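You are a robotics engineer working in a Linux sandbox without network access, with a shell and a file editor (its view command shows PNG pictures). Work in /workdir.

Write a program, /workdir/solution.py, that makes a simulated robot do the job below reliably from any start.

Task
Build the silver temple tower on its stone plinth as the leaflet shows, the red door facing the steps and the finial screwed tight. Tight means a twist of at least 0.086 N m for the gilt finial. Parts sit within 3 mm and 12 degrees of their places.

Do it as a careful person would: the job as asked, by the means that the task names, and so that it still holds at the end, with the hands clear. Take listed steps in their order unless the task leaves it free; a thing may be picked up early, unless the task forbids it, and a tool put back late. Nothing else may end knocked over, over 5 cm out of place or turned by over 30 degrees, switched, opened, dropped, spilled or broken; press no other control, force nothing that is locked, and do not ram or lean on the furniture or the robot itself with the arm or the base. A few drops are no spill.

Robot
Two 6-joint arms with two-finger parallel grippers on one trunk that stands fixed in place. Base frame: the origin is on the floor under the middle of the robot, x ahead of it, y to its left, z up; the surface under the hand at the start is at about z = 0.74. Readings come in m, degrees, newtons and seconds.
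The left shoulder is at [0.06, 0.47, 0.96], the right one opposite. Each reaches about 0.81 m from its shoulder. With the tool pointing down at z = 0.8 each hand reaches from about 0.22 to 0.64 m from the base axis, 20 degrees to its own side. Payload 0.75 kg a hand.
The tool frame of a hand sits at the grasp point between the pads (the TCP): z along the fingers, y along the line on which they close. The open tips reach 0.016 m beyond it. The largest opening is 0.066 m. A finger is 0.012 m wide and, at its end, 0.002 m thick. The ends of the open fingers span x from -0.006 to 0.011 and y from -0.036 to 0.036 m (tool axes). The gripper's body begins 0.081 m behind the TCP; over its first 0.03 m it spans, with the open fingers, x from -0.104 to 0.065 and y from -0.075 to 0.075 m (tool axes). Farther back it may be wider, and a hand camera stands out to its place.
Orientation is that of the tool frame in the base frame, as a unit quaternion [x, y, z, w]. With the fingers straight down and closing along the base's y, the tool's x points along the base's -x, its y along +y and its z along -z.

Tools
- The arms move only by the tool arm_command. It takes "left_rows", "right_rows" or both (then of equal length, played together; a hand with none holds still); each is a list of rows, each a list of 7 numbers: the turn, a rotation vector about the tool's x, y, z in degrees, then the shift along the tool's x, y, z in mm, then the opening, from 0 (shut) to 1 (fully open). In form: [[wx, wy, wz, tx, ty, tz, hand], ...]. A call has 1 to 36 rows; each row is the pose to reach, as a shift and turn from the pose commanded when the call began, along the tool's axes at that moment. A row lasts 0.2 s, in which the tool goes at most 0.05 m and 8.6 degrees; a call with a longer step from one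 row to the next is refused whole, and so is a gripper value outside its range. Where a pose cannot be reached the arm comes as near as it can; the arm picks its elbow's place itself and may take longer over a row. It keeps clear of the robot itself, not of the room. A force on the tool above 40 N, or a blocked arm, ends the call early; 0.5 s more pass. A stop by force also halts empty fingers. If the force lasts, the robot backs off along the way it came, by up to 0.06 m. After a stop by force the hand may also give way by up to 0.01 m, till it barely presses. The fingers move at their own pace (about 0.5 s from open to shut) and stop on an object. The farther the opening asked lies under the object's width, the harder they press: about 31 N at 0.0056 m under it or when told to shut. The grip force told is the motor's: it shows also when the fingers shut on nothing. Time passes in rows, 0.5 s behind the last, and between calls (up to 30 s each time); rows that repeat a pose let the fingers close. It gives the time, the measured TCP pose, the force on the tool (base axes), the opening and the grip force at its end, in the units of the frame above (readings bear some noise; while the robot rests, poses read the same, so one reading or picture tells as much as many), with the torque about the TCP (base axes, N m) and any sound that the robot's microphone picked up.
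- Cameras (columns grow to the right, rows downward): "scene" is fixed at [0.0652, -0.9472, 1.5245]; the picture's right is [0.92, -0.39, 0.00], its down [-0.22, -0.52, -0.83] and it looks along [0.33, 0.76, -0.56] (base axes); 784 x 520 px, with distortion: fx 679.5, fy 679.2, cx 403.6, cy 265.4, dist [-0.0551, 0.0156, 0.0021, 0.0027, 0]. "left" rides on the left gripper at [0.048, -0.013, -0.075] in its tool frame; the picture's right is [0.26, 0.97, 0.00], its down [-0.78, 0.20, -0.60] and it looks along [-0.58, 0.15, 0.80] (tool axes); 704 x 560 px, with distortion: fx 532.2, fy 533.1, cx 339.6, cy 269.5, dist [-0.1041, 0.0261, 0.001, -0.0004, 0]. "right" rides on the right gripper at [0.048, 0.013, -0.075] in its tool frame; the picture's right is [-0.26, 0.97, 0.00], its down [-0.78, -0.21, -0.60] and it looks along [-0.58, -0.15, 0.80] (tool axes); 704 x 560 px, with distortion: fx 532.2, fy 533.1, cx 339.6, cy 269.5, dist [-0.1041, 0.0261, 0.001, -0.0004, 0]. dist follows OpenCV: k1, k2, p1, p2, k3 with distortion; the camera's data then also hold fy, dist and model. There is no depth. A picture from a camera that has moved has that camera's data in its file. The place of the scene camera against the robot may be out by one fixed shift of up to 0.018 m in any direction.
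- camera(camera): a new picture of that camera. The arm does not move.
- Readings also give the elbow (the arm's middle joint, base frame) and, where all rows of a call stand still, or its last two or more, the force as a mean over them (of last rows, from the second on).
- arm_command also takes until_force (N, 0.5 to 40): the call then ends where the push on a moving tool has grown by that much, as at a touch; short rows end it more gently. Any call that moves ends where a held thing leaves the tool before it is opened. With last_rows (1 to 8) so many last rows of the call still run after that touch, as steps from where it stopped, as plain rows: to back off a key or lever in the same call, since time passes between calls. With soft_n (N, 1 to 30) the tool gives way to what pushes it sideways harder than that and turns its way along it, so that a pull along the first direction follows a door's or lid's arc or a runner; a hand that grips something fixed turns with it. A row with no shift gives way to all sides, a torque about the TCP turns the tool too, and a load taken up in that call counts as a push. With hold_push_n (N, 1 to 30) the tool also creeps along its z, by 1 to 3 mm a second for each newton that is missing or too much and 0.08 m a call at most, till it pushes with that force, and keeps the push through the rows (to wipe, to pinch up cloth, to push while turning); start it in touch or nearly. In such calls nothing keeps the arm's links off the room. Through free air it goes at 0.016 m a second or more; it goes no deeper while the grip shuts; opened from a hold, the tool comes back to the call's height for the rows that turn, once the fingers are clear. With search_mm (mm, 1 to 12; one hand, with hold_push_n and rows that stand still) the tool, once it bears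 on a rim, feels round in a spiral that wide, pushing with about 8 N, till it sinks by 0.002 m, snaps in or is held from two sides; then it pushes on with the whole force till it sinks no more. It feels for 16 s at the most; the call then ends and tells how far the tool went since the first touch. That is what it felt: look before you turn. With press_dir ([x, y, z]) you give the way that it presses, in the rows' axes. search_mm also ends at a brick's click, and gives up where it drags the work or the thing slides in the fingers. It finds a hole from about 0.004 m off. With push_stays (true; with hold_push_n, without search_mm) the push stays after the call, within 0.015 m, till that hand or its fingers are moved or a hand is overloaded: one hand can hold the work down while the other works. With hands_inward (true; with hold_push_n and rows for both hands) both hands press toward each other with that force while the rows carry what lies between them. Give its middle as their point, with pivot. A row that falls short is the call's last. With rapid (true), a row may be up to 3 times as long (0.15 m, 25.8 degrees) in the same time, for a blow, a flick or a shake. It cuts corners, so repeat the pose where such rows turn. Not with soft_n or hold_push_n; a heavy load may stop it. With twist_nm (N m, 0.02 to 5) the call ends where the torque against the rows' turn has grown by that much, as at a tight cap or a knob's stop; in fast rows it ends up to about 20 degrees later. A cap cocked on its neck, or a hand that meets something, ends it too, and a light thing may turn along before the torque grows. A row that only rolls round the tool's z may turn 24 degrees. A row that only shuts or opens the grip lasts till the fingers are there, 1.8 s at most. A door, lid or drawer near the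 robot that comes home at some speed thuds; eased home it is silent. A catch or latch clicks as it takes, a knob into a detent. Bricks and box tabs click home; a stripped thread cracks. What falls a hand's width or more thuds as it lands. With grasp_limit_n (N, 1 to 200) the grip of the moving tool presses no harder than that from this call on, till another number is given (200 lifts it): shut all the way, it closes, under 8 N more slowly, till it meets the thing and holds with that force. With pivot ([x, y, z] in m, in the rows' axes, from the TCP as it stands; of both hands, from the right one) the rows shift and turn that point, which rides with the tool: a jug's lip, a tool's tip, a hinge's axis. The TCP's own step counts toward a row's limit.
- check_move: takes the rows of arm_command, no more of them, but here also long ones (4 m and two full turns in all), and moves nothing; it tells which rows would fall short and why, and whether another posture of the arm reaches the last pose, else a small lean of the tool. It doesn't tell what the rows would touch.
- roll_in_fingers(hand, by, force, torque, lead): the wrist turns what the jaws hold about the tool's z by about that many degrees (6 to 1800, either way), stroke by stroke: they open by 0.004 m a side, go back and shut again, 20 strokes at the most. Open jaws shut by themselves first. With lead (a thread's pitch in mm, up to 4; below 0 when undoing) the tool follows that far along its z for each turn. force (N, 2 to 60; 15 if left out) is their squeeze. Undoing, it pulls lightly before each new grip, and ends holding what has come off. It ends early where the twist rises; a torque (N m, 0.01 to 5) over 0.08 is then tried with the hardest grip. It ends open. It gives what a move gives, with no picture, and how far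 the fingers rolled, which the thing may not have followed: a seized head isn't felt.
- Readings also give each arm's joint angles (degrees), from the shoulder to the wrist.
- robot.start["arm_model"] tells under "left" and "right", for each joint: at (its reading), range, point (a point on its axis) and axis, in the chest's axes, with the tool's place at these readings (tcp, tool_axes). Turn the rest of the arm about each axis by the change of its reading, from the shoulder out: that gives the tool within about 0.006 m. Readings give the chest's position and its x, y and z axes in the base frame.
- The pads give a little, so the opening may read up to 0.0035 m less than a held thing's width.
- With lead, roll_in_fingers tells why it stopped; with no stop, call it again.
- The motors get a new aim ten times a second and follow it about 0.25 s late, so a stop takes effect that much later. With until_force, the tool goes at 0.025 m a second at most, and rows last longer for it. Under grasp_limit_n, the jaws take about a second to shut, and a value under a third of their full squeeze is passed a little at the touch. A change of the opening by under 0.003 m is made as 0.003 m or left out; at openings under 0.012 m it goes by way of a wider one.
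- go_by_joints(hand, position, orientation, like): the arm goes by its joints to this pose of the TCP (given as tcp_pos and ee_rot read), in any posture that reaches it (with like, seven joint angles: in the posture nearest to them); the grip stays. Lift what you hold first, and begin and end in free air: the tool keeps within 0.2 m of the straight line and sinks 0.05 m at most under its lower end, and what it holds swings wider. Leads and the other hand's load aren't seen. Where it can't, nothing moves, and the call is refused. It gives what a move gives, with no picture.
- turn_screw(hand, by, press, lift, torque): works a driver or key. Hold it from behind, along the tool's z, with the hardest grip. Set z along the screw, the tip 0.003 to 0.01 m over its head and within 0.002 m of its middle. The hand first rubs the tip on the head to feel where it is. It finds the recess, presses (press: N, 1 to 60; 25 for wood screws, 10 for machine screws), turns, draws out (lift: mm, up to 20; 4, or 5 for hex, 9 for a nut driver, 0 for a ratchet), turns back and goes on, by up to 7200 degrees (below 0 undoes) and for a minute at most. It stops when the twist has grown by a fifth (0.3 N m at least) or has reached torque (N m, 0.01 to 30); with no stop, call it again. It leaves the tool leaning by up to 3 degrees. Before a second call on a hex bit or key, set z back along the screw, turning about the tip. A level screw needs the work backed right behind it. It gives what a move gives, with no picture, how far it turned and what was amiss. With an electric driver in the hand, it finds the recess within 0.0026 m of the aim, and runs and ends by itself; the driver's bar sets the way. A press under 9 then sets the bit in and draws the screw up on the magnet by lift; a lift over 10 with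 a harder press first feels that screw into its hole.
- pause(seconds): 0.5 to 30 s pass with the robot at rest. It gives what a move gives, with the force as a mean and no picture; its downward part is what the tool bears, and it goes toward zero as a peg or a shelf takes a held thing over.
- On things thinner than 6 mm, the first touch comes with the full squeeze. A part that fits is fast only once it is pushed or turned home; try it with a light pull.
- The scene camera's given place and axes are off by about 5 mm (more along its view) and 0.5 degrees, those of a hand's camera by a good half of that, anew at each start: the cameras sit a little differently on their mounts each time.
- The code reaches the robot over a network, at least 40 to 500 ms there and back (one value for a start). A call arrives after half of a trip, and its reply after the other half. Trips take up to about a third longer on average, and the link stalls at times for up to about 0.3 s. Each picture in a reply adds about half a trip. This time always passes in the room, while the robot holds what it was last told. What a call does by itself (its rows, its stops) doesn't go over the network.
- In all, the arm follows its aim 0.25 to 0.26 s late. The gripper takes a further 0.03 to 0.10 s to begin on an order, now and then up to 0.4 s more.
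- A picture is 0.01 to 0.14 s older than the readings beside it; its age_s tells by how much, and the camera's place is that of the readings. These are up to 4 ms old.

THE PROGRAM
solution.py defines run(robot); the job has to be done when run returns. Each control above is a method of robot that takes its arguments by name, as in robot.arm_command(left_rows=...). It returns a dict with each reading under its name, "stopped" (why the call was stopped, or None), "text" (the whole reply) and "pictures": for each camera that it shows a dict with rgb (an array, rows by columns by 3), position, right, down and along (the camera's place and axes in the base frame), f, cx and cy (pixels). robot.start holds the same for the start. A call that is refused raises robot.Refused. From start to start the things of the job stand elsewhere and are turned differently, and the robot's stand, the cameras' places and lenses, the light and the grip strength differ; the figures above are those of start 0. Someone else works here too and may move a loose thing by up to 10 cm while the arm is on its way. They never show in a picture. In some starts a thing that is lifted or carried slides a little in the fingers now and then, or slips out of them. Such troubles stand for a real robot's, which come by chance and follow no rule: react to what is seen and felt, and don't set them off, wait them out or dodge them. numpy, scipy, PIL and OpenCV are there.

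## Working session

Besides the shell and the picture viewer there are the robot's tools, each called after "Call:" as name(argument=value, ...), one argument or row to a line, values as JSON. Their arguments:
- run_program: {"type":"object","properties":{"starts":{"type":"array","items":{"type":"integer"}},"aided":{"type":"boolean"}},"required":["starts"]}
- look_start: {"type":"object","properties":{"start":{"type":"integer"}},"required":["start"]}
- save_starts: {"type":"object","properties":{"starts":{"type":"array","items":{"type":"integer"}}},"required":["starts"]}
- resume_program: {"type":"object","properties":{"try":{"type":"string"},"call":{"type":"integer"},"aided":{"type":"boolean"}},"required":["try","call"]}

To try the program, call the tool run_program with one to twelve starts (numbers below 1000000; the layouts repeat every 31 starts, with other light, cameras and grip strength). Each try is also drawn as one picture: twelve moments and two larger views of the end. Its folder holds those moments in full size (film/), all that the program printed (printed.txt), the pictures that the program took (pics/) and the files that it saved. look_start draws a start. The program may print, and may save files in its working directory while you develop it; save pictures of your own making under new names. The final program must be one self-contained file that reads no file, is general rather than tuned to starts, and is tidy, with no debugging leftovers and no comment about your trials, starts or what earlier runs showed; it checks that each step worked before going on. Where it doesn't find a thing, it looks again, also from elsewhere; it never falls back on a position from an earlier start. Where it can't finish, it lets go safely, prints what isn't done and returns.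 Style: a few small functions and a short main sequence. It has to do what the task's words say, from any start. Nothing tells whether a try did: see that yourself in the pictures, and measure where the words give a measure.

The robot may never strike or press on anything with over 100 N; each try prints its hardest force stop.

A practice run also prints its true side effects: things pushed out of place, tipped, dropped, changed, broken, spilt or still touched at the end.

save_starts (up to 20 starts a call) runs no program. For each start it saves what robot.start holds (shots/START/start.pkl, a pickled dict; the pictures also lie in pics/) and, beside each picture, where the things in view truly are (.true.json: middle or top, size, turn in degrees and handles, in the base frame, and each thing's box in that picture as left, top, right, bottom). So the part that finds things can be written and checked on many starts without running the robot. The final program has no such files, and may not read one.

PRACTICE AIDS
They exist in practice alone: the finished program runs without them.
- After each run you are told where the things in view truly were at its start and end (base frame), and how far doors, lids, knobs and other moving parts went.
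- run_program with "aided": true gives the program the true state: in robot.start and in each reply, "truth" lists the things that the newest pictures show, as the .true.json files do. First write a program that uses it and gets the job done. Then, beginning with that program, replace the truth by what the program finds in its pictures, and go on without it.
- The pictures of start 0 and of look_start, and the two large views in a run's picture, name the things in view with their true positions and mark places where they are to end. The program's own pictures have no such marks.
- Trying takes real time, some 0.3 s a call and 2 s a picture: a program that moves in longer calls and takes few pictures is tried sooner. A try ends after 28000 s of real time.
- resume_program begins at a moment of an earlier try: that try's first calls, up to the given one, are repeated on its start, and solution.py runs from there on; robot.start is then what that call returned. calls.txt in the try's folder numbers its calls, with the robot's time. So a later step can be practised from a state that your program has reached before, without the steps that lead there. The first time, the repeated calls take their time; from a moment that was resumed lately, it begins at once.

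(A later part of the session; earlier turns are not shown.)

```bash
cd /workdir && cat src/a0_head.py src/a1_const.py src/b1_geom.py src/b2_hand.py src/c_arm.py
```

```text
"""Builds the silver temple tower: threads each part onto the plinth's rod, then screws the finial on.

Lengths are in metres, angles in degrees, poses are 4x4 matrices in the base frame. The arms'
readings are some degrees out, so each arm is first calibrated on the holes of the parts.
"""
import copy
import itertools
from contextlib import suppress
from dataclasses import dataclass, replace

import cv2
import numpy as np
from numpy.linalg import inv, norm
from scipy.optimize import least_squares, linear_sum_assignment
from scipy.spatial.transform import Rotation

TABLE = 0.74

# The arms: link lengths, joint senses and limits, and the joint poses for surveying and resting.
UPPER_ARM, FOREARM, HAND, CRANK = 0.30594, 0.3, 0.2, 11.31
SENSE = {"left": np.array([-1, 1, 1, -1, 1, -1]), "right": np.ones(6)}
LOWEST, HIGHEST = np.array([-60, -95, 26, -160, 15, -173]), np.array([125, 68.5, 160, 160, 123, 173])
REST = np.array([5, -35, 110, 0, 80, 0.0])
SURVEY = np.array([[30, 3, 81, 5, 73, 153], [66, 16, 69, -1, 69, 136], [-9, -5, 103, 53, 82, 76],
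                   [53, 14, 79, 5, 113, 32], [30, 23, 64, 29, 111, 7], [60, 7, 76, -30, 102, -98],
                   [25, 2, 86, -27, 77, -99], [51, 17, 85, -47, 63, -119], [63, -2, 97, -33, 42, -144.0]])
# How far out the readings may be: six joints, the shoulder's shift and lean, the camera's shift and turn.
DOUBT = np.r_[1, 1, 1, 3, 1.5, 3, [0.004] * 3, 0.4, 0.4, 0.002, 0.002, 0.004, [0.25] * 3]

WIDEST = 0.066
HOLE = 0.007
UP = np.array([0, 0, 1.0])
CELL = 0.002
SLACK = np.array([0.03, 0.08, 0.06, 0.12, 0.1, 0.2])
HOVER = 0.06
ABOVE = 0.24
FAINT, CRISP = 0.1, 0.38
GILT, GREY = np.float32([0, 1, -1]), np.float32([-1, 0, 1])
FINE_TILTS = sorted(range(-51, 49, 3), key=abs)
TABLE_TILTS, ROD_TILTS, RIGHTING_TILTS = (15, 0, 30, 40, -20, 46, -48), (37, 40, 33), (42, -46)
REACH = 0.53
STAND_FRONT, STAND_BOTTOM, STAND_TOP = 0.176, 0.775, 0.833
TRACE = 0.0005
STROKE, GRIP_HEIGHT, AJAR, BEARING, TIGHT = 336, 0.2305, 0.038, 0.04, 0.086

# ---------------------------------------------------------------- poses and kinematics

def spin(axis, degrees):
    """Turn about the axis 0, 1 or 2; an array of angles gives an array of poses."""
    angle = np.radians(degrees)
    i, j = (axis + 1) % 3, (axis + 2) % 3
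    pose = np.zeros(np.shape(angle) + (4, 4)) + np.eye(4)
    pose[..., i, i] = pose[..., j, j] = np.cos(angle)
    pose[..., j, i], pose[..., i, j] = np.sin(angle), -np.sin(angle)
    return pose


def shift(x=0.0, y=0.0, z=0.0):
    pose = np.zeros(np.broadcast(x, y, z).shape + (4, 4)) + np.eye(4)
    pose[..., 0, 3], pose[..., 1, 3], pose[..., 2, 3] = x, y, z
    return pose


def nudge(six):
    """Pose from a shift and a rotation vector; an array of those gives an array of poses."""
    six = np.asarray(six, float)
    pose = np.zeros(six.shape[:-1] + (4, 4)) + np.eye(4)
    pose[..., :3, 3], pose[..., :3, :3] = six[..., :3], Rotation.from_rotvec(np.radians(six[..., 3:])).as_matrix()
    return pose


def between(a, b):
    """Shift and rotation vector that lead from pose a to pose b, along a's axes."""
    step = inv(a) @ b
    return np.r_[step[:3, 3], Rotation.from_matrix(step[:3, :3]).as_rotvec(degrees=True)]


def carry(pose, points):
    return np.asarray(points) @ np.swapaxes(pose[..., :3, :3], -1, -2) + pose[..., None, :3, 3]


def standing(x, y, yaw, z=TABLE):
    return shift(x, y, z) @ spin(2, yaw)


def yaw_of(pose):
    return np.degrees(np.arctan2(pose[1, 0], pose[0, 0]))


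def wrap(degrees, period=360):
    return (degrees + period / 2) % period - period / 2


def pointing(azimuth, tilt):
    """Tool turn with level pads; with a tilt above 0 the fingers lean toward the azimuth, camera on top."""
    return spin(2, azimuth) @ spin(0, 180) @ spin(1, tilt)


def links(side, joints):
    """Poses of the forearm's end and of the tool, relative to the shoulder."""
    q = np.moveaxis(np.asarray(joints) * SENSE[side], -1, 0)
    wrist = (spin(2, q[0]) @ spin(1, q[1] + CRANK) @ shift(z=UPPER_ARM)
             @ spin(1, q[2] - CRANK) @ shift(z=FOREARM))
    return wrist, wrist @ spin(2, q[3]) @ spin(1, q[4]) @ spin(2, q[5]) @ shift(z=HAND)


def solve(side, tool):
    """Joint angles for tool poses relative to the shoulder; out of reach the elbow comes out straight."""
    x, y, z = np.moveaxis((tool @ [0, 0, -HAND, 1])[..., :3], -1, 0)
    far, odd = norm([x, y, z], axis=0), UPPER_ARM ** 2 - FOREARM ** 2
    waist, line = np.degrees([np.arctan2(y, x), np.arctan2(np.hypot(x, y), z)])
    cosines = [(far ** 2 + odd) / (2 * UPPER_ARM * far), (far ** 2 - odd) / (2 * FOREARM * far)]
    up, down = np.degrees(np.arccos(np.clip(cosines, -1, 1)))
    m = np.moveaxis(spin(1, -line - down) @ spin(2, -waist) @ tool, (-2, -1), (0, 1))
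    wrist = np.arctan2(m[1, 2], m[0, 2]), np.arccos(np.clip(m[2, 2], -1, 1)), np.arctan2(m[2, 1], -m[2, 0])
    return np.stack([waist, line - up - CRANK, up + down + CRANK, *np.degrees(wrist)], -1) * SENSE[side]


def leeway(joints):
    """How far the joints are from their nearest limit; a straight elbow is shunned twice as widely."""
    return np.minimum((joints - LOWEST) * [1, 1, 0.5, 1, 1, 1], HIGHEST - joints).min(-1)


def box_points(low, high, spacing=0.015):
    """Points on the faces of a box."""
    axes = [np.linspace(a, b, int((b - a) / spacing) + 2) for a, b in zip(low, high)]
    points = np.array(list(itertools.product(*axes)))
    return points[((points == low) | (points == high)).any(1)]


def fingers(opening):
    """Points on the two fingers, in the tool frame."""
    back = np.linspace(0, 0.08, 13)
    return np.array([[(0.003 + x * (0.006 + 0.21 * b), side * (opening / 2 + y), 0.016 - b)
                      for b in back for x in (-1, 0, 1) for y in (0.09 * b, 0.003 + 0.43 * b)] for side in (-1, 1)])


GRIPPER = np.vstack([box_points((-0.03, -0.075, -0.115), (0.035, 0.075, -0.081)),
                     box_points((-0.104, -0.024, -0.135), (-0.03, 0.024, -0.096)),
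                     box_points((0.045, -0.022, -0.092), (0.066, 0.022, -0.072)),
                     box_points((-0.035, -0.035, -0.235), (0.035, 0.035, -0.115), 0.025)])
SLEEVE = box_points((-0.035, -0.04, -0.28), (0.035, 0.04, 0), 0.03)


# ---------------------------------------------------------------- arms and cameras

class Mishap(Exception):
    """A step that did not work out and has to be tried afresh."""


def camera_pose(picture):
    pose = shift(*picture["position"])
    pose[:3, :3] = Rotation.from_matrix(np.c_[picture["right"], picture["down"], picture["along"]]).as_matrix()
    return pose


def stairs(start, path):
    """The path with shoulder and elbow rising and sinking together while the arm is nearly straight.

    Where they turn against each other there, their friction alone can read as a stopping force.
    """
    both, steps = np.array([0, 1, 1, 0, 0, 0]), []
    for a, b in zip([start, *path], path):
        points = np.linspace(a, b, int(abs(b - a)[1:3].max() / 5) + 2)
        for here, there in zip(points, points[1:]):
            if min(here[2], there[2]) < 55 and np.prod((there - here)[1:3]) < 0:
                high = np.where(both, np.minimum(here, there), here)
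                steps += list(np.repeat([here - 0.2 * both, high - 0.4 * both, high - 0.2 * both], 2, 0))
            steps += [there, there]
    return steps


class Arm:
    """One arm, driven in joint space, with its calibration and the play of its joints."""

    def __init__(self, robot, side):
        self.robot, self.side = robot, side
        self.shoulder = shift(*np.add(robot.start["chest position"], robot.start["arm_model"][side]["point"][1]))
        self.fault = np.zeros(len(DOUBT))
        self.learnt = np.zeros((2, 6))
        self.grip, self.held, self.origin = WIDEST, None, None
        self.mount = inv(self.read(robot.start)) @ camera_pose(robot.start["pictures"][side])
        self.aim = self.goal = self.joints

    def read(self, reply):
        pose = links(self.side, np.delete(reply[f"{self.side}_joint angles"], 2))[1]
        pose[:3, 3] = reply[f"{self.side}_tcp_pos"]
        self.joints = solve(self.side, inv(self.shoulder) @ pose)
        self.opening = reply[f"{self.side}_opening"]
        return pose

    def root(self):
        return self.shoulder @ nudge(np.r_[self.fault[6:11], 0])

    def tool(self, joints=None):
        """True pose of the tool at these joint readings."""
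        return self.root() @ links(self.side, (self.joints if joints is None else joints) + self.fault[:6])[1]

    def camera(self, joints=None):
        return self.tool(joints) @ self.mount @ nudge(self.fault[11:])

    def joints_for(self, pose):
        return solve(self.side, inv(self.root()) @ pose) - self.fault[:6]

    def play(self, joints):
        """By how much the command has to lead each joint, going down and going up; load widens it."""
        upper, fore = np.sin(np.radians([joints[1] + CRANK, joints[1] + joints[2]]))
        return self.learnt + [[-0.13, -0.8 - 1.6 * upper - 0.75 * fore, -0.15 - 0.62 * fore, -0.18, -0.18, -0.15],
                              [0.13, 0.25 - 0.48 * upper - 0.2 * fore, 0.25 - 0.28 * fore, 0.18, 0.18, 0.15]]

    def look(self):
        return View(self, self.robot.camera(camera=self.side)["pictures"][self.side])

    def send(self, aims, **options):
        """Plays one row for each set of joint angles."""
        here = links(self.side, self.aim)[1]
        steps = [between(here, pose) for pose in links(self.side, aims)[1]]
        rows = [np.r_[step[3:], step[:3] * 1000, min(self.grip / WIDEST, 1)].tolist() for step in steps]
        reply = self.robot.arm_command(**{f"{self.side}_rows": rows}, **options)
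        self.read(reply)
        self.aim = aims[-1]
        if reply["stopped"]:
            self.aim = self.goal = self.joints
            raise Mishap(reply["stopped"])
        if "out of reach" in reply["text"]:
            self.anchor()
        return reply

    def anchor(self):
        """Commands the present pose outright, if the robot allows it, so that later rows count from a known one."""
        self.goal, aim = self.joints, self.joints + self.play(self.joints).mean(0)
        pose = self.shoulder @ links(self.side, aim)[1]
        with suppress(self.robot.Refused):
            self.read(self.robot.go_by_joints(
                hand=self.side, position=pose[:3, 3].tolist(), like=np.insert(aim, 2, 0).tolist(),
                orientation=Rotation.from_matrix(pose[:3, :3]).as_quat().tolist()))
            self.aim = aim

    def follow(self, path, stride=0.04, learn=False, retries=4):
        """Runs through joint positions, leading each joint by its play, which is learnt on the way."""
        aims, legs, here, lead, sense = [self.aim], [0], self.joints, self.aim - self.joints, np.full(6, -1)
        for leg, joints in enumerate(path):
            moving = abs(joints - here) > SLACK
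            sense = np.where(moving, joints > here, sense)
            lead = np.where(moving, self.play(joints)[sense, range(6)], lead)
            here = np.where(moving, joints, here)
            aims += list(self.rows_between(aims[-1], here + lead, stride))
            legs += [leg] * (len(aims) - len(legs))
        rows = np.array(aims[1:] + aims[-1:] * 3)
        try:
            for first in range(0, len(rows), 20):
                self.send(rows[first:first + 20])
        except Mishap as stop:
            if not retries or self.joints[2] > 65 or "force" not in str(stop):
                raise
            self.anchor()
            rest = path[legs[abs(aims - self.aim).max(1).argmin()]:]
            return self.follow(stairs(self.joints, rest), stride, retries=retries - 1)
        self.goal = path[-1]
        for joint in np.flatnonzero((sense >= 0) & learn):
            self.learnt[sense[joint], joint] += np.clip(here[joint] - self.joints[joint], -0.3, 0.3) * 0.6

    def roll(self, joints, step):
        """Rolls the wrist in such steps, the other joints in the middle of their play; gives the torque against it."""
        rolls = np.linspace(self.aim[5], joints[5], int(abs(joints[5] - self.aim[5]) / step) + 2)
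        others = (joints + self.play(joints).mean(0))[:5]
        reply = self.send(np.array([np.r_[others, roll] for roll in np.r_[rolls, rolls[-1]]]))
        self.goal = joints
        return -links(self.side, self.joints)[1][:3, 2] @ reply[f"{self.side}_wrist_torque"]

    def dip(self, depth):
        """Lowers the tool by turning the shoulder alone, which at the shoulder's height leads straight down."""
        self.goal = self.joints + np.eye(6)[1] * np.degrees(depth / norm((self.tool() - self.root())[:2, 3]))
        play = self.play(self.goal)
        start, end = self.joints + play.mean(0), self.goal + play.mean(0)
        start[1], end[1] = self.joints[1] + play[1, 1], self.goal[1] + play[1, 1]
        self.send(np.vstack([np.linspace(start, end, 5), [end] * 3]))

    def rows_between(self, start, end, stride):
        for count in itertools.count(1):
            aims = np.linspace(start, end, count + 1)
            poses = links(self.side, aims)[1]
            steps = inv(poses[:-1]) @ poses[1:]
            turns = Rotation.from_matrix(steps[:, :3, :3]).magnitude()
            if norm(steps[:, :3, 3], axis=1).max() < stride and np.degrees(turns.max()) < 8.3:
                return aims[1:]

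    def line(self, start, end, stride=0.012):
        """Joint positions along a straight way between two poses."""
        step = between(start, end)
        count = int(max(norm(step[:3]) / stride, norm(step[3:]) / 5)) + 1
        return self.joints_for(start @ nudge(np.linspace(0, step, count + 1)[1:]))

    def glide(self, pose, stride=0.012):
        self.follow(self.line(self.tool(self.goal), pose, stride))

    def settle(self, pose, tolerance=0.0005, tries=6):
        """Corrects until the tool stands over the pose."""
        for _ in range(tries):
            error = pose[:3, 3] - self.tool()[:3, 3]
            if norm(error * [1, 1, 0.5]) < tolerance:
                break
            self.follow([self.joints_for(pose)], learn=True)

    def set_grip(self, width, **options):
        self.grip = width
        self.send(np.array([self.aim] * 3), **options)


class View:
    """A picture of a hand's camera; its pose follows the arm's calibration."""

    def __init__(self, arm, picture):
        self.arm, self.rgb, self.dist = arm, picture["rgb"], np.array(picture["dist"], float)
        self.matrix = np.array([[picture["f"], 0, picture["cx"]], [0, picture["fy"], picture["cy"]], [0, 0, 1]])
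        self.joints = solve(arm.side, inv(arm.shoulder) @ camera_pose(picture) @ inv(arm.mount))
        self.tones = cv2.GaussianBlur(np.log(self.rgb + np.float32(25)), (0, 0), 0.9)
        self.place()
        self.open = np.pad(np.ones(np.subtract(self.rgb.shape[:2], 8), np.float32), 4)
        for finger in carry(arm.tool(self.joints), fingers(arm.opening)):
            self.hide(finger)

    def hide(self, points):
        """Leaves out the part of the picture that a body with these corners covers."""
        points = carry(inv(self.pose), points)
        pixels = (points / points[:, 2:] @ self.matrix.T)[points[:, 2] > 0.02, :2]
        cv2.fillConvexPoly(self.open, cv2.convexHull(pixels.astype(np.int32)), 0)

    def place(self):
        self.pose = self.arm.camera(self.joints)
        self.eye = self.pose[:3, 3]

    def project(self, points):
        """Pixels of points in the base frame; those far outside the picture get negative ones."""
        x, y, z = np.moveaxis((points - self.eye) @ self.pose[:3, :3], -1, 0)
        behind = np.hypot(x, y) > 1.1 * z
        x, y = x / np.maximum(z, 1e-3), y / np.maximum(z, 1e-3)
        (k1, k2, p1, p2, k3), r = self.dist, x * x + y * y
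        gain = 1 + r * (k1 + r * (k2 + r * k3)) + 2 * (p1 * y + p2 * x)
        pixels = np.stack([x * gain + p2 * r, y * gain + p1 * r], -1) * self.matrix.diagonal()[:2]
        return np.where(behind[..., None], -99.0, pixels + self.matrix[:2, 2])

    def shows(self, point):
        return sample(self.open, self.project(point)) > 0.5

    def cast(self, pixels, z):
        """Points at the height z that these pixels show."""
        flat = cv2.undistortPoints(np.reshape(pixels, (-1, 1, 2)).astype(float), self.matrix, self.dist)[:, 0]
        rays = np.c_[flat, np.ones(len(flat))] @ self.pose[:3, :3].T
        return self.eye + rays * ((z - self.eye[2]) / rays[:, 2])[:, None]
```

```bash
cd /workdir && cat src/d_calib.py src/e_shape.py src/f_bench.py
```

```text
# ---------------------------------------------------------------- calibration on the parts' holes

def sample(image, pixels):
    """The image's values at an array of pixels; 0 outside it."""
    count = pixels.size // 2
    rows = np.resize(pixels.astype(np.float32), (count // 256 + 1, 256, 2))
    values = cv2.remap(image, rows, None, cv2.INTER_LINEAR).reshape((-1,) + image.shape[2:])
    return values[:count].reshape(pixels.shape[:-1] + image.shape[2:])


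def table_grid(spacing, height):
    x, y = np.mgrid[0.12:0.75:spacing, -0.52:0.55:spacing]
    return np.dstack([x, y, np.full(x.shape, TABLE + height)])


PLANE = table_grid(CELL, 0)


def peaks(score, size, least):
    """Indices of the local maxima above a least value, the highest first."""
    found = (score == cv2.dilate(score, np.ones((size, size)))) & (score > least)
    return np.argwhere(found)[np.argsort(-score[found])]


def find_holes(view):
    """Pixels of small dark spots that are ringed by something brighter."""
    plane = table_grid(0.001, 0.015)
    pixels = view.project(plane)
    grey = sample(view.rgb[..., :2].mean(-1, dtype=np.float32), pixels)
    middle = cv2.GaussianBlur(grey, (0, 0), 1.3)
    ring = cv2.erode(cv2.GaussianBlur(grey, (0, 0), 0.7), cv2.circle(np.zeros((15, 15), np.uint8), (7, 7), 7, 1))
    score = (ring - middle) / (ring + 10) * sample(view.open, pixels)
    around, spots = np.mgrid[-7:8, -7:8], []
    for i, j in peaks(score[7:-7, 7:-7], 9, 0.3) + 7:
        depth = ring[i, j] * 0.8 - grey[i - 7:i + 8, j - 7:j + 8]
        weight = np.clip(depth / max(ring[i, j] * 0.8 - middle[i, j] * 1.2, 1), 0, 1) * (norm(around, axis=0) < 7)
        spots.append(plane[i, j] + np.r_[(around * weight).sum((1, 2)) / weight.sum() * 0.001, 0])
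    return view.project(np.reshape(spots, (-1, 3)))


class Marks:
    """Holes seen from many poses; adjusting them together with the arms' faults calibrates the arms."""

    def __init__(self, views, arms=()):
        self.arms, self.sightings = arms, []
        self.points, self.height, self.doubt = np.zeros((0, 3)), np.zeros(0), np.zeros(0)
        for view in views:
            self.add(view)

    def add(self, view):
        """Matches the view's holes with the known ones, keeps the others as new, and adjusts everything."""
        view.place()
        pixels = find_holes(view)
        if not len(pixels):
            return
        marks = np.full(len(pixels), -1)
        if len(self.points):
            offsets = np.stack([view.cast(pixels, point[2]) - point for point in self.points], 1)[..., :2]
            trials = np.vstack([[0, 0], offsets[norm(offsets, axis=-1) < 0.05]])
            gaps = norm(offsets - trials[:, None, None], axis=-1)
            votes = np.exp(-(gaps.min(2) / 0.01) ** 2).sum(1) - (norm(trials, axis=1) / 0.04) ** 2
            gaps = gaps[votes.argmax()]
            marks = np.where(gaps.min(1) < 0.018, gaps.argmin(1), -1)
        known = marks >= 0
        self.sightings.append((view, marks[known], pixels[known]))
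        if known.any():
            self.adjust()
        marks[~known] = len(self.points) + np.arange((~known).sum())
        if not known.all():
            self.points = np.vstack([self.points, view.cast(pixels[~known], TABLE + 0.015)])
            self.height = np.r_[self.height, np.full((~known).sum(), TABLE + 0.015)]
            self.doubt = np.r_[self.doubt, np.full((~known).sum(), 0.006)]
        self.sightings[-1] = (view, marks, pixels)

    def misfit(self, values):
        faults, points = np.split(values, [len(self.arms) * len(DOUBT)])
        self.points = points.reshape(-1, 3)
        for arm, fault in zip(self.arms, faults.reshape(-1, len(DOUBT))):
            arm.fault = fault * DOUBT
        errors = []
        for view, marks, pixels in self.sightings:
            view.place()
            error = (view.project(self.points[marks]) - pixels) / 0.6
            errors.append((error / (1 + (error ** 2).sum(1, keepdims=True) / 4) ** 0.35).ravel())
        return np.concatenate(errors + [faults, (self.points[:, 2] - self.height) / self.doubt])

    def adjust(self):
        values = np.concatenate([arm.fault / DOUBT for arm in self.arms] + [self.points.ravel()])
        self.misfit(least_squares(self.misfit, values, x_scale="jac", ftol=1e-3, max_nfev=12).x)


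# ---------------------------------------------------------------- shapes and their edges in pictures

class Shape:
    """A square or round body given by (half width, height) pairs, with points along its edges."""

    def __init__(self, name, millimetres, sides=4, hole=True):
        self.name, self.profile, self.round = name, np.array(millimetres) / 1000, sides > 4
        (self.half, self.height), self.outline = self.profile.max(0), np.insert(self.profile, 1, 0, axis=1)
        turn = np.radians(np.arange(sides + 1) * 360 / sides + 45)
        rim = np.c_[np.cos(turn), np.sin(turn)] / (1 if self.round else np.cos(np.pi / 4))
        rings = np.array([np.c_[rim * half, np.full(sides + 1, z)] for half, z in self.profile])
        walls = np.cross(rings[:-1, 1:] - rings[:-1, :-1], rings[1:, :-1] - rings[:-1, :-1])
        faces = np.concatenate([np.tile(-UP, (1, sides, 1)), walls, np.tile(UP, (1, sides, 1))])
        edges = []
        for k, s in itertools.product(range(len(rings)), range(sides)):
            if np.cross(faces[k, s], faces[k + 1, s]) @ (rings[k, s] - rings[k, s + 1]) > 0:
                edges.append((rings[k, s], rings[k, s + 1], faces[k, s], faces[k + 1, s], 0.6 * (not self.round)))
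            if k:
                edges.append((rings[k - 1, s], rings[k, s], faces[k, s - 1], faces[k, s], 0.3 * (not self.round)))
            if hole and k in (0, len(rings) - 1):
                a, b = (np.r_[rim[s + n] * HOLE / 2, self.profile[k, 1]] for n in (0, 1))
                edges.append((a, b, faces[-1 if k else 0, 0], faces[-1 if k else 0, 0], 2.0))
        spread = []
        for a, b, one, other, crease in edges:
            count = int(norm(b - a) ** 0.5 / 0.02) + 1
            spread += [np.r_[a + (b - a) * (n + 0.5) / count, (b - a) / norm(b - a), one, other, crease,
                             norm(b - a) / count * 100] for n in range(count)]
        self.edges = np.array(spread)

    def on(self, other, lowest):
        """This shape together with another, from this height upward."""
        both, edges = copy.copy(self), np.vstack([self.edges, other.edges])
        both.edges = edges[edges[:, 2] > lowest]
        return both

    def evidence(self, views, poses, blur=1.2):
        """For each pose, how well the views show this shape's edges there, and how much edge was in sight."""
        total, seen = np.zeros((2, len(poses)))
        points, along, *faces, crease, length = np.split(self.edges, [3, 6, 9, 12, 13], axis=1)
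        for view in views:
            rays = carry(inv(poses), [view.eye]) - points
            one, other = (np.einsum("pij,ij->pi", rays, normals) > 0 for normals in faces)
            weight = ((one ^ other) + (one & other) * crease.T) * length.T
            shown = np.nonzero(weight)
            pixels, ahead = (view.project(carry(poses, points + along * gap)[shown]) for gap in (0, 0.0005))
            across = (ahead - pixels)[:, ::-1] * [1, -1]
            across *= blur / (norm(across, axis=1, keepdims=True) + 1e-9)
            step = norm(sample(view.tones, pixels + across) - sample(view.tones, pixels - across), axis=1)
            weight = weight[shown] * sample(view.open, pixels)
            total += np.bincount(shown[0], weight * np.log((step + 0.05) / 0.17), len(poses))
            seen += np.bincount(shown[0], weight, len(poses))
        return total, seen

    def fit(self, views, pose, steps, reach=2, own_axes=False):
        """The best pose near the given one, searched in shrinking steps, and how crisp its edges are."""
        free, best = np.flatnonzero(steps), np.zeros(np.count_nonzero(steps))
        pivot = pose @ shift(z=self.height) if own_axes else shift(*carry(pose, [UP * self.height / 2])[0])
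        for scale in (1, 1, 0.5, 0.5, 0.25, 0.25, 0.12, 0.12, 0.06):
            grid = best + np.array(list(itertools.product(range(-reach, reach + 1), repeat=len(free)))) * scale
            trials = pivot @ nudge(grid @ np.diag(steps)[free]) @ inv(pivot) @ pose
            total, seen = self.evidence(views, trials, max(2 * scale, 1.2))
            choice = (total - 0.03 * (grid ** 2).sum(1)).argmax()
            best, reach = grid[choice], 1
        return trials[choice], total[choice] / (seen[choice] + 1)

    def on_side(self):
        """Its pose when it lies on its longest side, with its bulk over the origin."""
        half, z = self.profile.T
        out, up = max(np.diff(self.profile, axis=0), key=norm)
        pose = spin(1, 90 - np.degrees(np.arctan2(out, up))) @ shift(z=-np.average(z, weights=half ** 2))
        return shift(z=-carry(pose, self.outline)[:, 2].min()) @ pose

    def resting(self, flipped):
        """Its pose when it stands at the origin, on its foot or on its head."""
        return shift(z=self.height * flipped) @ spin(0, 180 * flipped)


def roof(name, width):
    return Shape(f"{name} roof", [(width / 2, 0), (width / 2, 7), (11, 17)])


TERRACE, SHRINE = Shape("terrace", [(29, 0), (29, 14)]), Shape("shrine room", [(17, 0), (17, 30)])
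SPACER, CROWN = Shape("spacer", [(10, 0), (10, 11)]), Shape("crown block", [(8, 0), (11, 2.5), (11, 7.5), (8, 10)])
TOWER = [TERRACE, SHRINE, roof("widest", 58), SPACER, roof("wide", 51), SPACER, roof("medium", 44), SPACER,
         roof("narrow", 37), SPACER, roof("narrowest", 30), CROWN]
FINIAL = Shape("finial", [(8.7, 0), (8.7, 10.5), (3.5, 15.5), (6.2, 20), (2.3, 27), (0.8, 36)], 16, hole=False)
SLAB = Shape("plinth", [(55, 0), (55, 28)], hole=False)
STEPS = box_points((-0.015, -0.075, 0), (0.015, 0, SLAB.height), 1)
ROD = Shape("rod", [(3, 160), (3, 208)], hole=False)
CAP = Shape("crown block in its place", [(11, 201), (11, 208.5), (8, 211)], hole=False)
STUD = Shape("stud", [(2.5, 208), (2.5, 221), (1.5, 222)], 16, hole=False)


# ---------------------------------------------------------------- the bench and ways across it

@dataclass(eq=False)
class Thing:
    shape: Shape
    pose: np.ndarray
    door_known: bool = False
    sure: bool = True

    def corners(self):
        half, height = self.shape.half, self.shape.height
        return carry(self.pose, list(itertools.product((-half, half), (-half, half), (0, height))))

    def middle(self):
        return self.corners().mean(0)

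    def lying(self):
        return abs(self.pose[2, 2]) < 0.7

    def overturned(self):
        return self.pose[2, 2] < -0.2


def footprint(plinth):
    return np.vstack([Thing(SLAB, plinth).corners(), carry(plinth, STEPS)])


def lifted(tools, opening, height=HOVER):
    """Tool poses raised by this height; from under the edge of the robot's stand they also draw outward."""
    outward = np.clip(2 * (STAND_FRONT + 0.01 + 0.6 * opening - tools[..., 0, 3]), 0, 0.07)
    return shift(x=outward * (tools[..., 2, 3] < TABLE + 0.035) * height / HOVER, z=height) @ tools


def cells(points):
    """Rows and columns of the table's map for these points."""
    index = ((points[..., :2] - PLANE[0, 0, :2]) / CELL).round().astype(np.int32)
    return tuple(np.moveaxis(np.clip(index, 0, np.subtract(PLANE.shape[:2], 1)), -1, 0))


def paint(image, points, value):
    cv2.fillConvexPoly(image, cv2.convexHull(np.column_stack(cells(points)[::-1]).astype(np.int32)), float(value))


def disc(radius):
    return cv2.getStructuringElement(cv2.MORPH_ELLIPSE, (2 * round(radius / CELL) + 1,) * 2)


class Heights:
    """How high things reach over the table, for keeping the arms clear of them."""

    def __init__(self, bench, *without, tower=True):
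        self.map, self.grown = bench.ground.copy(), {}
        solids = [thing.corners() for thing in bench.things if thing not in without]
        if tower:
            solids += [Thing(SLAB, bench.plinth).corners(), carry(bench.plinth, STEPS),
                       carry(bench.plinth, box_points((-0.03, -0.03, 0), (0.03, 0.03, bench.level()), 1)),
                       carry(bench.plinth, box_points((-0.005, -0.005, 0), (0.005, 0.005, bench.summit()), 1))]
        for corners in sorted(solids, key=lambda points: points[:, 2].max()):
            paint(self.map, corners, corners[:, 2].max())

    def under(self, points, margin):
        """The greatest height within the margin around each point."""
        if margin not in self.grown:
            self.grown[margin] = cv2.dilate(self.map, disc(margin))
        return self.grown[margin][cells(points)]

    def avoids(self, points, beside, above):
        """For each set of points, whether it keeps these distances from everything, the robot's stand included."""
        x, z = points[..., 0], points[..., 2]
        at_stand = (x < STAND_FRONT + beside + 0.002) & (z > STAND_BOTTOM) & (z < STAND_TOP + above)
        return ((z > self.under(points, beside) + above) & ~at_stand).all(-1)

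    def clear(self, arm, joints, opening, roomy=False):
        """For each joint position, whether the arm can take it without touching anything."""
        fine = leeway(joints) > 0
        wrist, tool = (arm.root() @ pose for pose in links(arm.side, joints[fine] + arm.fault[:6]))
        body = np.concatenate([carry(tool, GRIPPER), carry(wrist, SLEEVE)], 1)
        tips = fingers(opening).reshape(-1, 3)
        tips = carry(tool, np.vstack([tips, arm.held.corners()]) if roomy and arm.held else tips)
        margins = ((0.022, 0.02), (0.02, 0.02)) if roomy else ((0.01, 0.005), (0.002, 0))
        fine[fine] = self.avoids(body, *margins[0]) & self.avoids(tips, *margins[1])
        return fine

    def ease(self, arm, tools, opening, rise=HOVER):
        """For each tool pose, how freely the arm comes down to it from that much higher; 0 where it cannot."""
        heights = np.linspace(0, rise, int(rise / 0.05) + 2)
        joints = arm.joints_for(np.array([lifted(tools.reshape(-1, 4, 4), opening, height) for height in heights]))
        ease = np.clip(leeway(joints).min(0), 0, 12) * (np.ptp(joints, axis=0).max(-1) < 90)
        for level in joints:
            ease[ease > 0] *= self.clear(arm, level[ease > 0], opening)
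        return ease

    def way(self, arm, start, end):
        """Joint positions of a clear way, by lifting the arm at both ends as far as is needed."""
        def leg(a, b, roomy):
            return self.clear(arm, np.linspace(a, b, int(abs(b - a).max() / 1.5) + 2)[1:], arm.grip, roomy).all()

        def exits(joints):
            lifted = joints + [[waist, -lift, bend, 0, 0, 0] for lift, bend, waist in itertools.product(
                (0, 6, 14, 25, 40), (0, 12, -12), (0, 8, -8))]
            return [via for via in lifted[self.clear(arm, lifted, arm.grip, True)] if leg(joints, via, False)]

        start = start.clip(LOWEST + 0.1, HIGHEST - 0.1)
        pairs = itertools.product(exits(start) or exits(start - [0, 4, 0, 0, 0, 0]), exits(end))
        for a, b in sorted(pairs, key=lambda pair: abs(pair[0] - start).sum() + abs(pair[1] - end).sum()):
            if leg(a, b, True):
                return [a, b, end]
        raise Mishap(f"no clear way for the {arm.side} arm")


class Bench:
    """What is known of the arms and of the job's things."""

    def __init__(self, robot):
        self.robot, self.arms = robot, [Arm(robot, side) for side in ("left", "right")]
        self.todo = TOWER + [FINIAL]
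        self.things, self.plinth, self.ground = [], None, None
        self.surveyed = self.placed = self.upset = self.tight = False
        self.mishaps = []

    def varied(self, choices):
        """The choices in their order, or in another one for each mishap at the present stage."""
        count = self.mishaps.count(len(self.todo))
        return [choices[k] for k in np.random.default_rng(count).permutation(len(choices))] if count else choices

    def level(self):
        """Height of the tower so far."""
        return SLAB.height + sum(shape.height for shape in TOWER[:len(TOWER) + 1 - len(self.todo)])

    def summit(self):
        return STUD.height if len(self.todo) > 1 else self.level() + FINIAL.height

    def travel(self, arm, joints):
        """Moves one arm to a joint position, after sending the other one to rest."""
        for mover in sorted(self.arms, key=lambda each: each is arm):
            goal = joints if mover is arm else REST
            if abs(goal - mover.goal).max() > 3:
                mover.learnt /= 2
                mover.follow([goal] if self.ground is None else Heights(self).way(mover, mover.goal, goal))
```

```bash
cd /workdir && cat src/g_survey.py src/h_plan.py
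```

```text
# ---------------------------------------------------------------- finding the things

def against_wood(view, plane):
    """The plane's colours in log units against the bare wood, and where the view shows them."""
    tones, shown = sample(view.tones, view.project(plane)), view.shows(plane)
    return tones - np.median(tones[shown & (plane[..., 0] > 0.25)], 0), shown


def top_view(views, plane):
    """The plane's colours as most views show them."""
    layers = [np.ma.array(tones, mask=~shown[..., None].repeat(3, -1))
              for tones, shown in (against_wood(view, plane) for view in views)]
    return np.ma.median(np.ma.stack(layers), 0).filled(0).astype(np.float32)


def find_plinth(views):
    """The pose of the big grey square, turned so that its bright steps lie toward -y."""
    plane = table_grid(0.004, SLAB.height)
    grey = np.clip(top_view(views, plane) @ GREY, 0, 0.35)
    blobs = plane[tuple(peaks(2 * cv2.blur(grey, (23, 23)) - cv2.blur(grey, (43, 43)) * 1.6, 15, 0.1)[:3].T)]
    dx, dy, yaw = np.mgrid[-0.009:0.01:0.003, -0.009:0.01:0.003, 0:90:3].reshape(3, -1)
    fits = []
    for blob in blobs:
        shown, poses = [view for view in views if view.shows(blob)], standing(blob[0] + dx, blob[1] + dy, yaw)
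        fits.append(SLAB.fit(shown, poses[SLAB.evidence(shown, poses)[0].argmax()], [0.0015, 0.0015, 0, 0, 0, 1.5]))
    note('plinth', [(pose[:2, 3] - blob[:2], blob[:2], round(quality, 2)) for blob, (pose, quality) in zip(blobs, fits)])
    pose, quality = max(fits, key=lambda fit: fit[1], default=(None, -1))
    if quality < 0.25:
        raise Mishap("the plinth is not to be seen")
    sides = pose @ spin(2, np.arange(0, 360, 90))
    patch = carry(sides, box_points((-0.008, -0.052, SLAB.height), (0.008, -0.04, SLAB.height), 0.004))
    brightness = [np.where(view.shows(patch), sample(view.tones, view.project(patch)).sum(-1), np.nan) for view in views]
    return sides[np.nanmedian(np.hstack(brightness), 1).argmax()]


def bevelled(views, point):
    """Whether the hole at this point has the wide mouth of a part's underside."""
    rings = point + spin(2, np.arange(0, 360, 10))[:, :3, 0] * np.reshape([0, 0.0052, 0.0075], (3, 1, 1))
    middle, mouth, face = np.swapaxes([sample(view.tones, view.project(rings)) for view in views], 0, 1)
    face = np.median(face, 1, keepdims=True)
    return np.median(norm(mouth - face, axis=-1).mean(1) / norm(middle - face, axis=-1).mean(1)) > 0.095


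def rate_hole(bench, views, point):
    """For each kind of part, how well it explains the hole at this point, and its pose there.

    A part that has got there unseen may be upside down.
    """
    ring = point + spin(2, np.arange(0, 360, 20))[:, :3, 0] * 0.007
    gilt = np.mean([np.median(sample(view.tones, view.project(ring)) @ GILT) for view in views]) > 0.2
    upright = bench.ground is None or any(
        thing.sure and thing.pose[2, 2] > 0.7 and norm((thing.middle() - point)[:2]) < 0.004 for thing in bench.things)
    doubts = {False: 0} if upright else {False: 4, True: 0} if bevelled(views, point) else {False: 0, True: 4}
    rated = {}
    for shape, flipped in itertools.product(set(TOWER), doubts):
        poses = shift(*point - UP * shape.height) @ spin(2, np.arange(0, 90, 3)) @ shape.resting(flipped)
        total = shape.evidence(views, poses)[0] / len(views)
        squareness = total.max() - total.mean()
        score = total.max() + squareness + 8 * (gilt and shape is SPACER) - doubts[flipped]
        if squareness > 3 and abs(point[2] - TABLE - shape.height) < 0.007 and score > rated.get(shape, [0])[0]:
            rated[shape] = score, yaw_of(poses[total.argmax()]), flipped
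    return rated


def find_parts(bench, views):
    """The parts that stand on the table, found by their holes; the first time they also refine the calibration."""
    marks, wanted = Marks(views), bench.todo[:-1]
    seen_in = [[view for view, known, _ in marks.sightings if mark in known] for mark in range(len(marks.points))]
    rated = [rate_hole(bench, seen, point) if len(seen) > 1 else {} for seen, point in zip(seen_in, marks.points)]
    scores = np.array([[rates.get(shape, [0])[0] for rates in rated] for shape in wanted]).reshape(-1, len(rated))
    best = np.array([max(rates.values(), default=[0])[0] for rates in rated])
    scores *= (scores > best - 6) & (scores > 15)
    found = [(wanted[part], mark) for part, mark in zip(*linear_sum_assignment(-scores)) if scores[part, mark]]
    if bench.ground is None:
        for shape, mark in found:
            marks.height[mark], marks.doubt[mark] = TABLE + shape.height, 0.0007
        marks.arms = bench.arms
        marks.adjust()
        for view in views:
            view.place()
    things = []
    for shape, mark in found:
        _, yaw, flipped = rated[mark][shape]
        pose = standing(*marks.points[mark, :2], yaw) @ shape.resting(flipped)
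        things.append(Thing(shape, shape.fit(seen_in[mark], pose, [0.0005, 0.0005, 0, 0, 0, 2], 1)[0]))
    return things


def covered(bench, margin):
    """Map of where the job's known things are, grown by the margin."""
    ours = np.zeros(PLANE.shape[:2], np.uint8)
    for corners in [thing.corners() for thing in bench.things] + [footprint(bench.plinth)]:
        paint(ours, corners, 1)
    return cv2.dilate(ours, disc(margin))


def odd_spots(bench, views, shape):
    """Spots of the table, about as big as this shape, whose colour no known thing explains."""
    plane, size = table_grid(CELL, shape.half), shape.half / CELL / 2
    odd = top_view(views, plane) @ (GILT if shape in (FINIAL, SPACER) else GREY)
    odd *= (covered(bench, 0.006) == 0) & (plane[..., 0] > 0.17)
    if bench.ground is not None:
        odd *= bench.ground < TABLE + (0.01 if shape is FINIAL else TRACE / 2)
    odd = cv2.GaussianBlur(odd, (0, 0), size) - cv2.GaussianBlur(odd, (0, 0), 3 * size)
    return plane[tuple(peaks(odd, 11, 0.02).T)]


def find_stray(bench, views, shape):
    """A thing that shows no hole: the finial, or a part that has fallen on its side."""
    dx, dy, yaw = np.mgrid[-0.009:0.01:0.003, -0.009:0.01:0.003, 0:360:12].reshape(3, -1)
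    fits = []
    for spot in odd_spots(bench, views, shape)[:8]:
        shown = [view for view in views if view.shows(spot)]
        poses = standing(spot[0] + dx, spot[1] + dy, yaw) @ shape.on_side()
        total, seen = shape.evidence(shown, poses)
        tries = [shape.fit(shown, pose, [0.001, 0.001, 0, 0, 0, 4], 1) for pose in poses[np.argsort(-total)[:3]]]
        tries += [shape.fit(shown, standing(*spot[:2], 0), [0.003, 0.003, 0, 0, 0, 0], 3)] * shape.round
        fits += [(pose, (quality - np.mean(total / (seen + 1))) * len(shown) ** 0.5) for pose, quality in tries]
    note('stray', shape.name, [(pose[:3, 3].round(3).tolist(), round(float(score), 2)) for pose, score in sorted(fits, key=lambda fit: -fit[1])[:9]])
    pose, score = max(fits, key=lambda fit: fit[1], default=(None, 0))
    return [Thing(shape, pose)] if score > 1.95 else []


def survey(bench):
    """Looks the table over with both hands and notes where everything is."""
    views = []
    for arm, joints in itertools.product(bench.arms, SURVEY):
        bench.travel(arm, joints)
        views.append(arm.look())
    identify(bench, views)


def shows_wood(view, height):
    """Where the view shows bare wood behind the plane at this height, and where it shows that plane at all."""
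    tones, shown = against_wood(view, PLANE + UP * height)
    tones, shown = cv2.medianBlur(tones, 5), cv2.erode(shown.astype(np.uint8), disc(0.006))
    edges = cv2.morphologyEx(tones.mean(-1), cv2.MORPH_GRADIENT, np.ones((3, 3)))
    return shown * (tones.std(-1) < 0.075) * (edges < 0.12), shown


def find_ground(bench, views):
    """Heights of the surroundings: bare wood, a trace more where nothing may be put, and other people's things."""
    votes, seen = np.sum([shows_wood(view, 0) for view in views], 0)
    bare = ((votes > 0.6 * seen) & (seen > 1)) | covered(bench, 0.016)
    bare = cv2.morphologyEx(bare, cv2.MORPH_CLOSE, disc(0.002))
    labels, x = cv2.connectedComponents(bare, connectivity=4)[1], PLANE[..., 0]
    table = labels == np.bincount(labels[bare > 0]).argmax()
    foreign = ~cv2.morphologyEx(bare, cv2.MORPH_CLOSE, disc(0.006)).astype(bool) & (x > np.percentile(x[table], 3))
    for thing in bench.things:
        foreign &= norm(PLANE - thing.middle(), axis=-1) > 0.05
    tall = np.full(x.shape, 0.022)
    for height in (0.022, 0.034, 0.046):
        tall[~np.any([cv2.erode(shows_wood(view, height)[0], disc(0.002)) for view in views], 0)] = height + 0.012
    leaflet = (x - x[covered(bench, 0) > 0].max() - 0.015) * 1.4
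    tall = np.where(leaflet > 0, np.maximum(leaflet, 0.058), tall)
    return np.float32(TABLE + np.where(foreign, tall, TRACE * (~table | (x < 0.2))))


def sits(bench, views):
    """Whether the views show the part whose turn it is on the tower; the shrine room shows by hiding the gilt rod."""
    shape = bench.todo[0]
    if shape is SHRINE:
        rod = carry(bench.plinth @ shift(z=bench.level()), box_points((-0.004, -0.004, 0.003), (0.004, 0.004, 0.009), 0.002))
        gilt = [np.percentile(sample(view.tones, view.project(rod)) @ GILT, 80) for view in views if view.shows(rod).all()]
        note('sits shrine', np.round(gilt, 2), round(np.median(gilt or [1]), 2))
        return np.median(gilt or [1]) < 0.19
    steps = [0.001, 0.001, 0.0015, 0, 0, 0] if shape is FINIAL else [0.001, 0.001, 0.0005, 0, 0, 2]
    pose, quality = shape.fit(views, bench.plinth @ shift(z=bench.level()), steps, 1)
    note('sits', shape.name, (between(bench.plinth @ shift(z=bench.level()), pose) * [1e3, 1e3, 1e3, 1, 1, 1]).round(1), round(quality, 2))
    return quality > (CRISP if len(views) > 1 else 0.25)


def missing(bench):
    """The kinds of things that are still to be built in but are not known to be on the table."""
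    return [shape for shape in dict.fromkeys(bench.todo)
            if sum(thing.shape is shape for thing in bench.things) < bench.todo.count(shape)]


def identify(bench, views):
    if bench.ground is None:
        Marks(views, bench.arms)
    bench.things = find_parts(bench, views)
    bench.plinth = find_plinth(views)
    if bench.todo[0] in missing(bench) and sits(bench, views):
        bench.todo = bench.todo[1:]
    for shape in missing(bench):
        bench.things += find_stray(bench, views, shape)
    ground = find_ground(bench, views)
    bench.ground = ground if bench.ground is None else np.minimum(ground, bench.ground)
    bench.surveyed, bench.placed = True, False
    note('found', len(bench.things), 'of', len(bench.todo), 'plinth', bench.plinth[:2, 3].round(3), round(yaw_of(bench.plinth)))


def look_at(bench, target, eyes):
    """A view of the target from the first of these places that a hand's camera can get to, if any."""
    heights, rays = Heights(bench), np.linspace(eyes, target - [0.02, 0, 0.015], 30)
    eyes = eyes[~((rays[..., 0] < STAND_FRONT) & (rays[..., 2] < STAND_TOP)).any(0)]
    turns = pointing(*np.mgrid[0:360:15, -10:60:10].reshape(2, -1))
    arms = sorted(bench.arms, key=lambda arm: norm(arm.shoulder[:3, 3] - target))
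    for least, eye, arm in itertools.product((11, 0), eyes, arms):
        tools = shift(*(eye - (turns @ arm.mount)[:, :3, 3]).T) @ turns
        x, y, z = carry(inv(tools @ arm.mount), [target])[:, 0].T
        joints = arm.joints_for(tools[np.hypot(x, y + 0.12 * z) < 0.12 * z])
        joints = joints[(leeway(joints) > least) & heights.clear(arm, joints, WIDEST, roomy=True)]
        if len(joints):
            bench.travel(arm, min(joints, key=lambda each: abs(each - arm.goal).max()))
            return arm.look()
    return None


def redness(view, pose):
    """How much redder than its top the shrine room is where a door in its -y face would be."""
    door = box_points((-0.002, -SHRINE.half, 0.007), (0.002, -SHRINE.half, 0.015), 0.002)
    top = box_points((-0.012, -0.012, SHRINE.height), (0.012, 0.012, SHRINE.height), 0.008)
    return np.subtract(*(np.median(sample(view.tones, view.project(carry(pose, points))) @ [1, -2, 1])
                         for points in (door, top)))


def find_door(bench, shrine):
    """Looks at the shrine room's faces in turn and, once sure, turns its pose so that the door is toward -y."""
    faces, plain = shrine.pose @ spin(2, np.arange(0, 360, 90)), []
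    for k in np.argsort(faces[:, 0, 1])[::-1]:
        eyes = carry(faces[k], [[x, y, z] for y, z in ((-0.11, 0.17), (-0.08, 0.17), (-0.13, 0.25))
                                for x in (0, 0.06, -0.06)])
        view = look_at(bench, shrine.middle(), eyes)
        with suppress(Mishap):
            face = refit(SHRINE, view, faces[k])
            note('door', k, round(redness(view, face), 2), round(yaw_of(face)))
            if redness(view, face) > 0.25:
                shrine.pose, shrine.door_known = face, True
                return True
            plain.append(k)
    if len(plain) == 3:
        shrine.pose, shrine.door_known = np.delete(faces, plain, 0)[0], True
    return shrine.door_known


def refit(shape, view, pose):
    """The exact pose of a thing that should be near this one, standing or lying."""
    if view is None:
        raise Mishap(f"the {shape.name} cannot be looked at")
    turn = 0 if shape.round and pose[2, 2] > 0.7 else 3 if shape.round else 2
    found, quality = shape.fit([view], pose, [0.002, 0.002, 0, 0, 0, turn], 3)
    note('refit', shape.name, (between(pose, found) * [1e3, 1e3, 1e3, 1, 1, 1]).round(1), round(quality, 2))
    if quality < (FAINT if shape is SLAB else CRISP):
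        raise Mishap(f"the {shape.name} is not where it should be")
    return found


# ---------------------------------------------------------------- planning how to carry things

@dataclass
class Move:
    """A way to carry a thing: the arm, the tool's pose in the thing's frame, and the pose the thing is to get."""
    arm: Arm
    hand: np.ndarray
    opening: float
    askew: bool = False
    goal: np.ndarray = None
    ease: float = 12


def hold(thing, azimuth, tilt):
    """Tool pose in the thing's frame, with the fingertips just clear of the table and of the plane of its foot."""
    tool, shape = pointing(azimuth, tilt), thing.shape
    tips = carry(tool, [[-0.003, 0, 0.016], [0.009, 0, 0.016]])
    axis, foot = thing.pose[:3, 2], thing.pose[:3, 3]
    widest = carry(thing.pose, shape.outline[shape.outline[:, 0] == shape.half])[:, 2].min()
    spot = np.r_[foot[:2], max(widest, TABLE + (0.008 if shape is SHRINE else 0.002)) - tips[:, 2].min()]
    if thing.lying():
        spot[:2] += axis[:2] / norm(axis[:2]) ** 2 * (0.0015 - ((spot + tips - foot) @ axis).min())
    elif shape is not FINIAL:
        spot[:2] -= (tips.mean(0) + (tips[0] - tips[1]) * np.clip(tilt / 110, -0.35, 0.35))[:2]
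    return inv(thing.pose) @ shift(*spot) @ tool


def holds(bench, thing, tilts, skews=(0,), room=0.014):
    """The ways of holding the thing, with so much room between the open pads, as moves without a goal."""
    if thing.lying():
        azimuths = yaw_of(thing.pose @ spin(1, -90)) + np.array([0, 180])
    else:
        azimuths = yaw_of(thing.pose) + np.arange(0, 360, 30 if thing.shape.round else 90)
    widths = [2 * thing.shape.half * abs(spin(2, skew)[0, :2]).sum() for skew in skews]
    return [Move(arm, hold(thing, azimuth + skew, tilt), min(width + room, WIDEST), skew != 0)
            for skew, width in zip(skews, widths) if width < WIDEST - 0.007
            for tilt in tilts for azimuth in azimuths for arm in bench.arms]


def takeable(heights, thing, moves):
    """Those of the moves that can begin where the thing is, the easy ones first."""
    ease = [min(heights.ease(move.arm, thing.pose @ move.hand, move.opening)[0], move.ease, 6) for move in moves]
    return [moves[k] for k in np.argsort(np.negative(ease), kind="stable") if ease[k]]


def grasps(bench, heights, thing):
    """The ways of taking the thing where it is: the usual ones or else ever more awkward ones."""
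    for tilts, skews, room in [(TABLE_TILTS, [0], 0.014), (FINE_TILTS, [0], 0.01)] + [
            (FINE_TILTS, [skew, -skew], 0.01) for skew in (9, 18, 27, 36)]:
        if moves := takeable(heights, thing, holds(bench, thing, tilts, skews, room)):
            return moves
    return []


def toward(heights, moves, goals, rise=HOVER):
    """Each of the moves that reaches one of the goals, led to the first goal that it reaches with ease."""
    for move in moves:
        for some in np.array_split(goals, len(goals) // 300 + 1):
            ease = heights.ease(move.arm, some @ move.hand, move.opening, rise)
            if ease.any():
                yield replace(move, goal=some[ease.argmax()], ease=ease.max())
                break


def free_poses(heights, thing):
    """The thing's pose carried to free spots of the table, the nearest first, in all turns."""
    spots, (x, y, _) = table_grid(0.025, 0).reshape(-1, 3), thing.middle()
    spots = spots[np.argsort(norm(spots - thing.middle(), axis=1))]
    turns = spin(2, np.arange(0, 360, 24)) @ shift(-x, -y) @ thing.pose
    poses = (shift(spots[:, 0], spots[:, 1])[:, None] @ turns).reshape(-1, 4, 4)
    half, height = thing.shape.half, thing.shape.height
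    body = carry(poses, box_points((-half, -half, 0), (half, half, height), 0.025))
    return poses[heights.under(body, 0.016).max(1) < TABLE + TRACE / 2]


def starts_for(heights, thing, moves):
    """The free poses from which one of the moves could begin."""
    poses = free_poses(heights, thing)
    fine = np.zeros(len(poses), bool)
    for move in moves:
        fine[~fine] = heights.ease(move.arm, poses[~fine] @ move.hand, move.opening) > 5
    return poses[fine]


def first_move(bench, heights, thing, moves):
    """One of the moves if it can begin where the thing is, or else one that takes it nearer to such a start."""
    for move in takeable(heights, thing, bench.varied(moves)):
        return move
    firsts = bench.varied(grasps(bench, heights, thing))
    for _ in range(2 if firsts else 0):
        starts = starts_for(heights, thing, moves)
        for move in toward(heights, firsts, starts):
            return move
        moves = list(toward(heights, holds(bench, thing, TABLE_TILTS), starts))
    raise Mishap(f"the {thing.shape.name} cannot be taken where it is")


def topplings(bench, heights, thing):
    """The moves that tip the thing far over, to be let go a little above a free spot."""
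    spots = free_poses(heights, Thing(TERRACE, standing(*thing.middle()[:2], 0)))
    releases = spots @ shift(z=0.052) @ pointing(0, -75)
    return [led for move in holds(bench, thing, (50, 45)) for led in toward(heights, [move], releases @ inv(move.hand))]


def toward_rod(bench, thing):
    """The next move that takes the thing onto the rod or nearer to that; a lying finial is stood up first."""
    heights, upright = Heights(bench, thing), thing
    if thing.overturned():
        return first_move(bench, heights, thing, [move for move in topplings(bench, heights, thing) if move.goal[2, 2] > 0.5])
    if thing.lying():
        upright = Thing(thing.shape, standing(*thing.middle()[:2], 0))
    turns = np.arange(0, 360, 30 if thing.shape is FINIAL else 360 if thing.shape is SHRINE else 90)
    moves = list(toward(Heights(bench, thing, tower=False), holds(bench, upright, (0,) if thing.shape is FINIAL else ROD_TILTS),
                        bench.plinth @ standing(0, 0, turns, bench.level()), ABOVE - bench.level()))
    moves = [move for move in moves if move.ease > 7] or moves
    if thing.lying():
        moves = list(toward(heights, holds(bench, thing, RIGHTING_TILTS), starts_for(heights, upright, moves)))
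    return first_move(bench, heights, thing, moves)


def aside(bench, thing, allowed):
    """The next move that takes the thing to a free spot of which the function allows the pose."""
    heights = Heights(bench, thing)
    poses = free_poses(heights, thing)
    return first_move(bench, heights, thing, list(toward(heights, holds(bench, thing, TABLE_TILTS), poses[allowed(poses)])))
```

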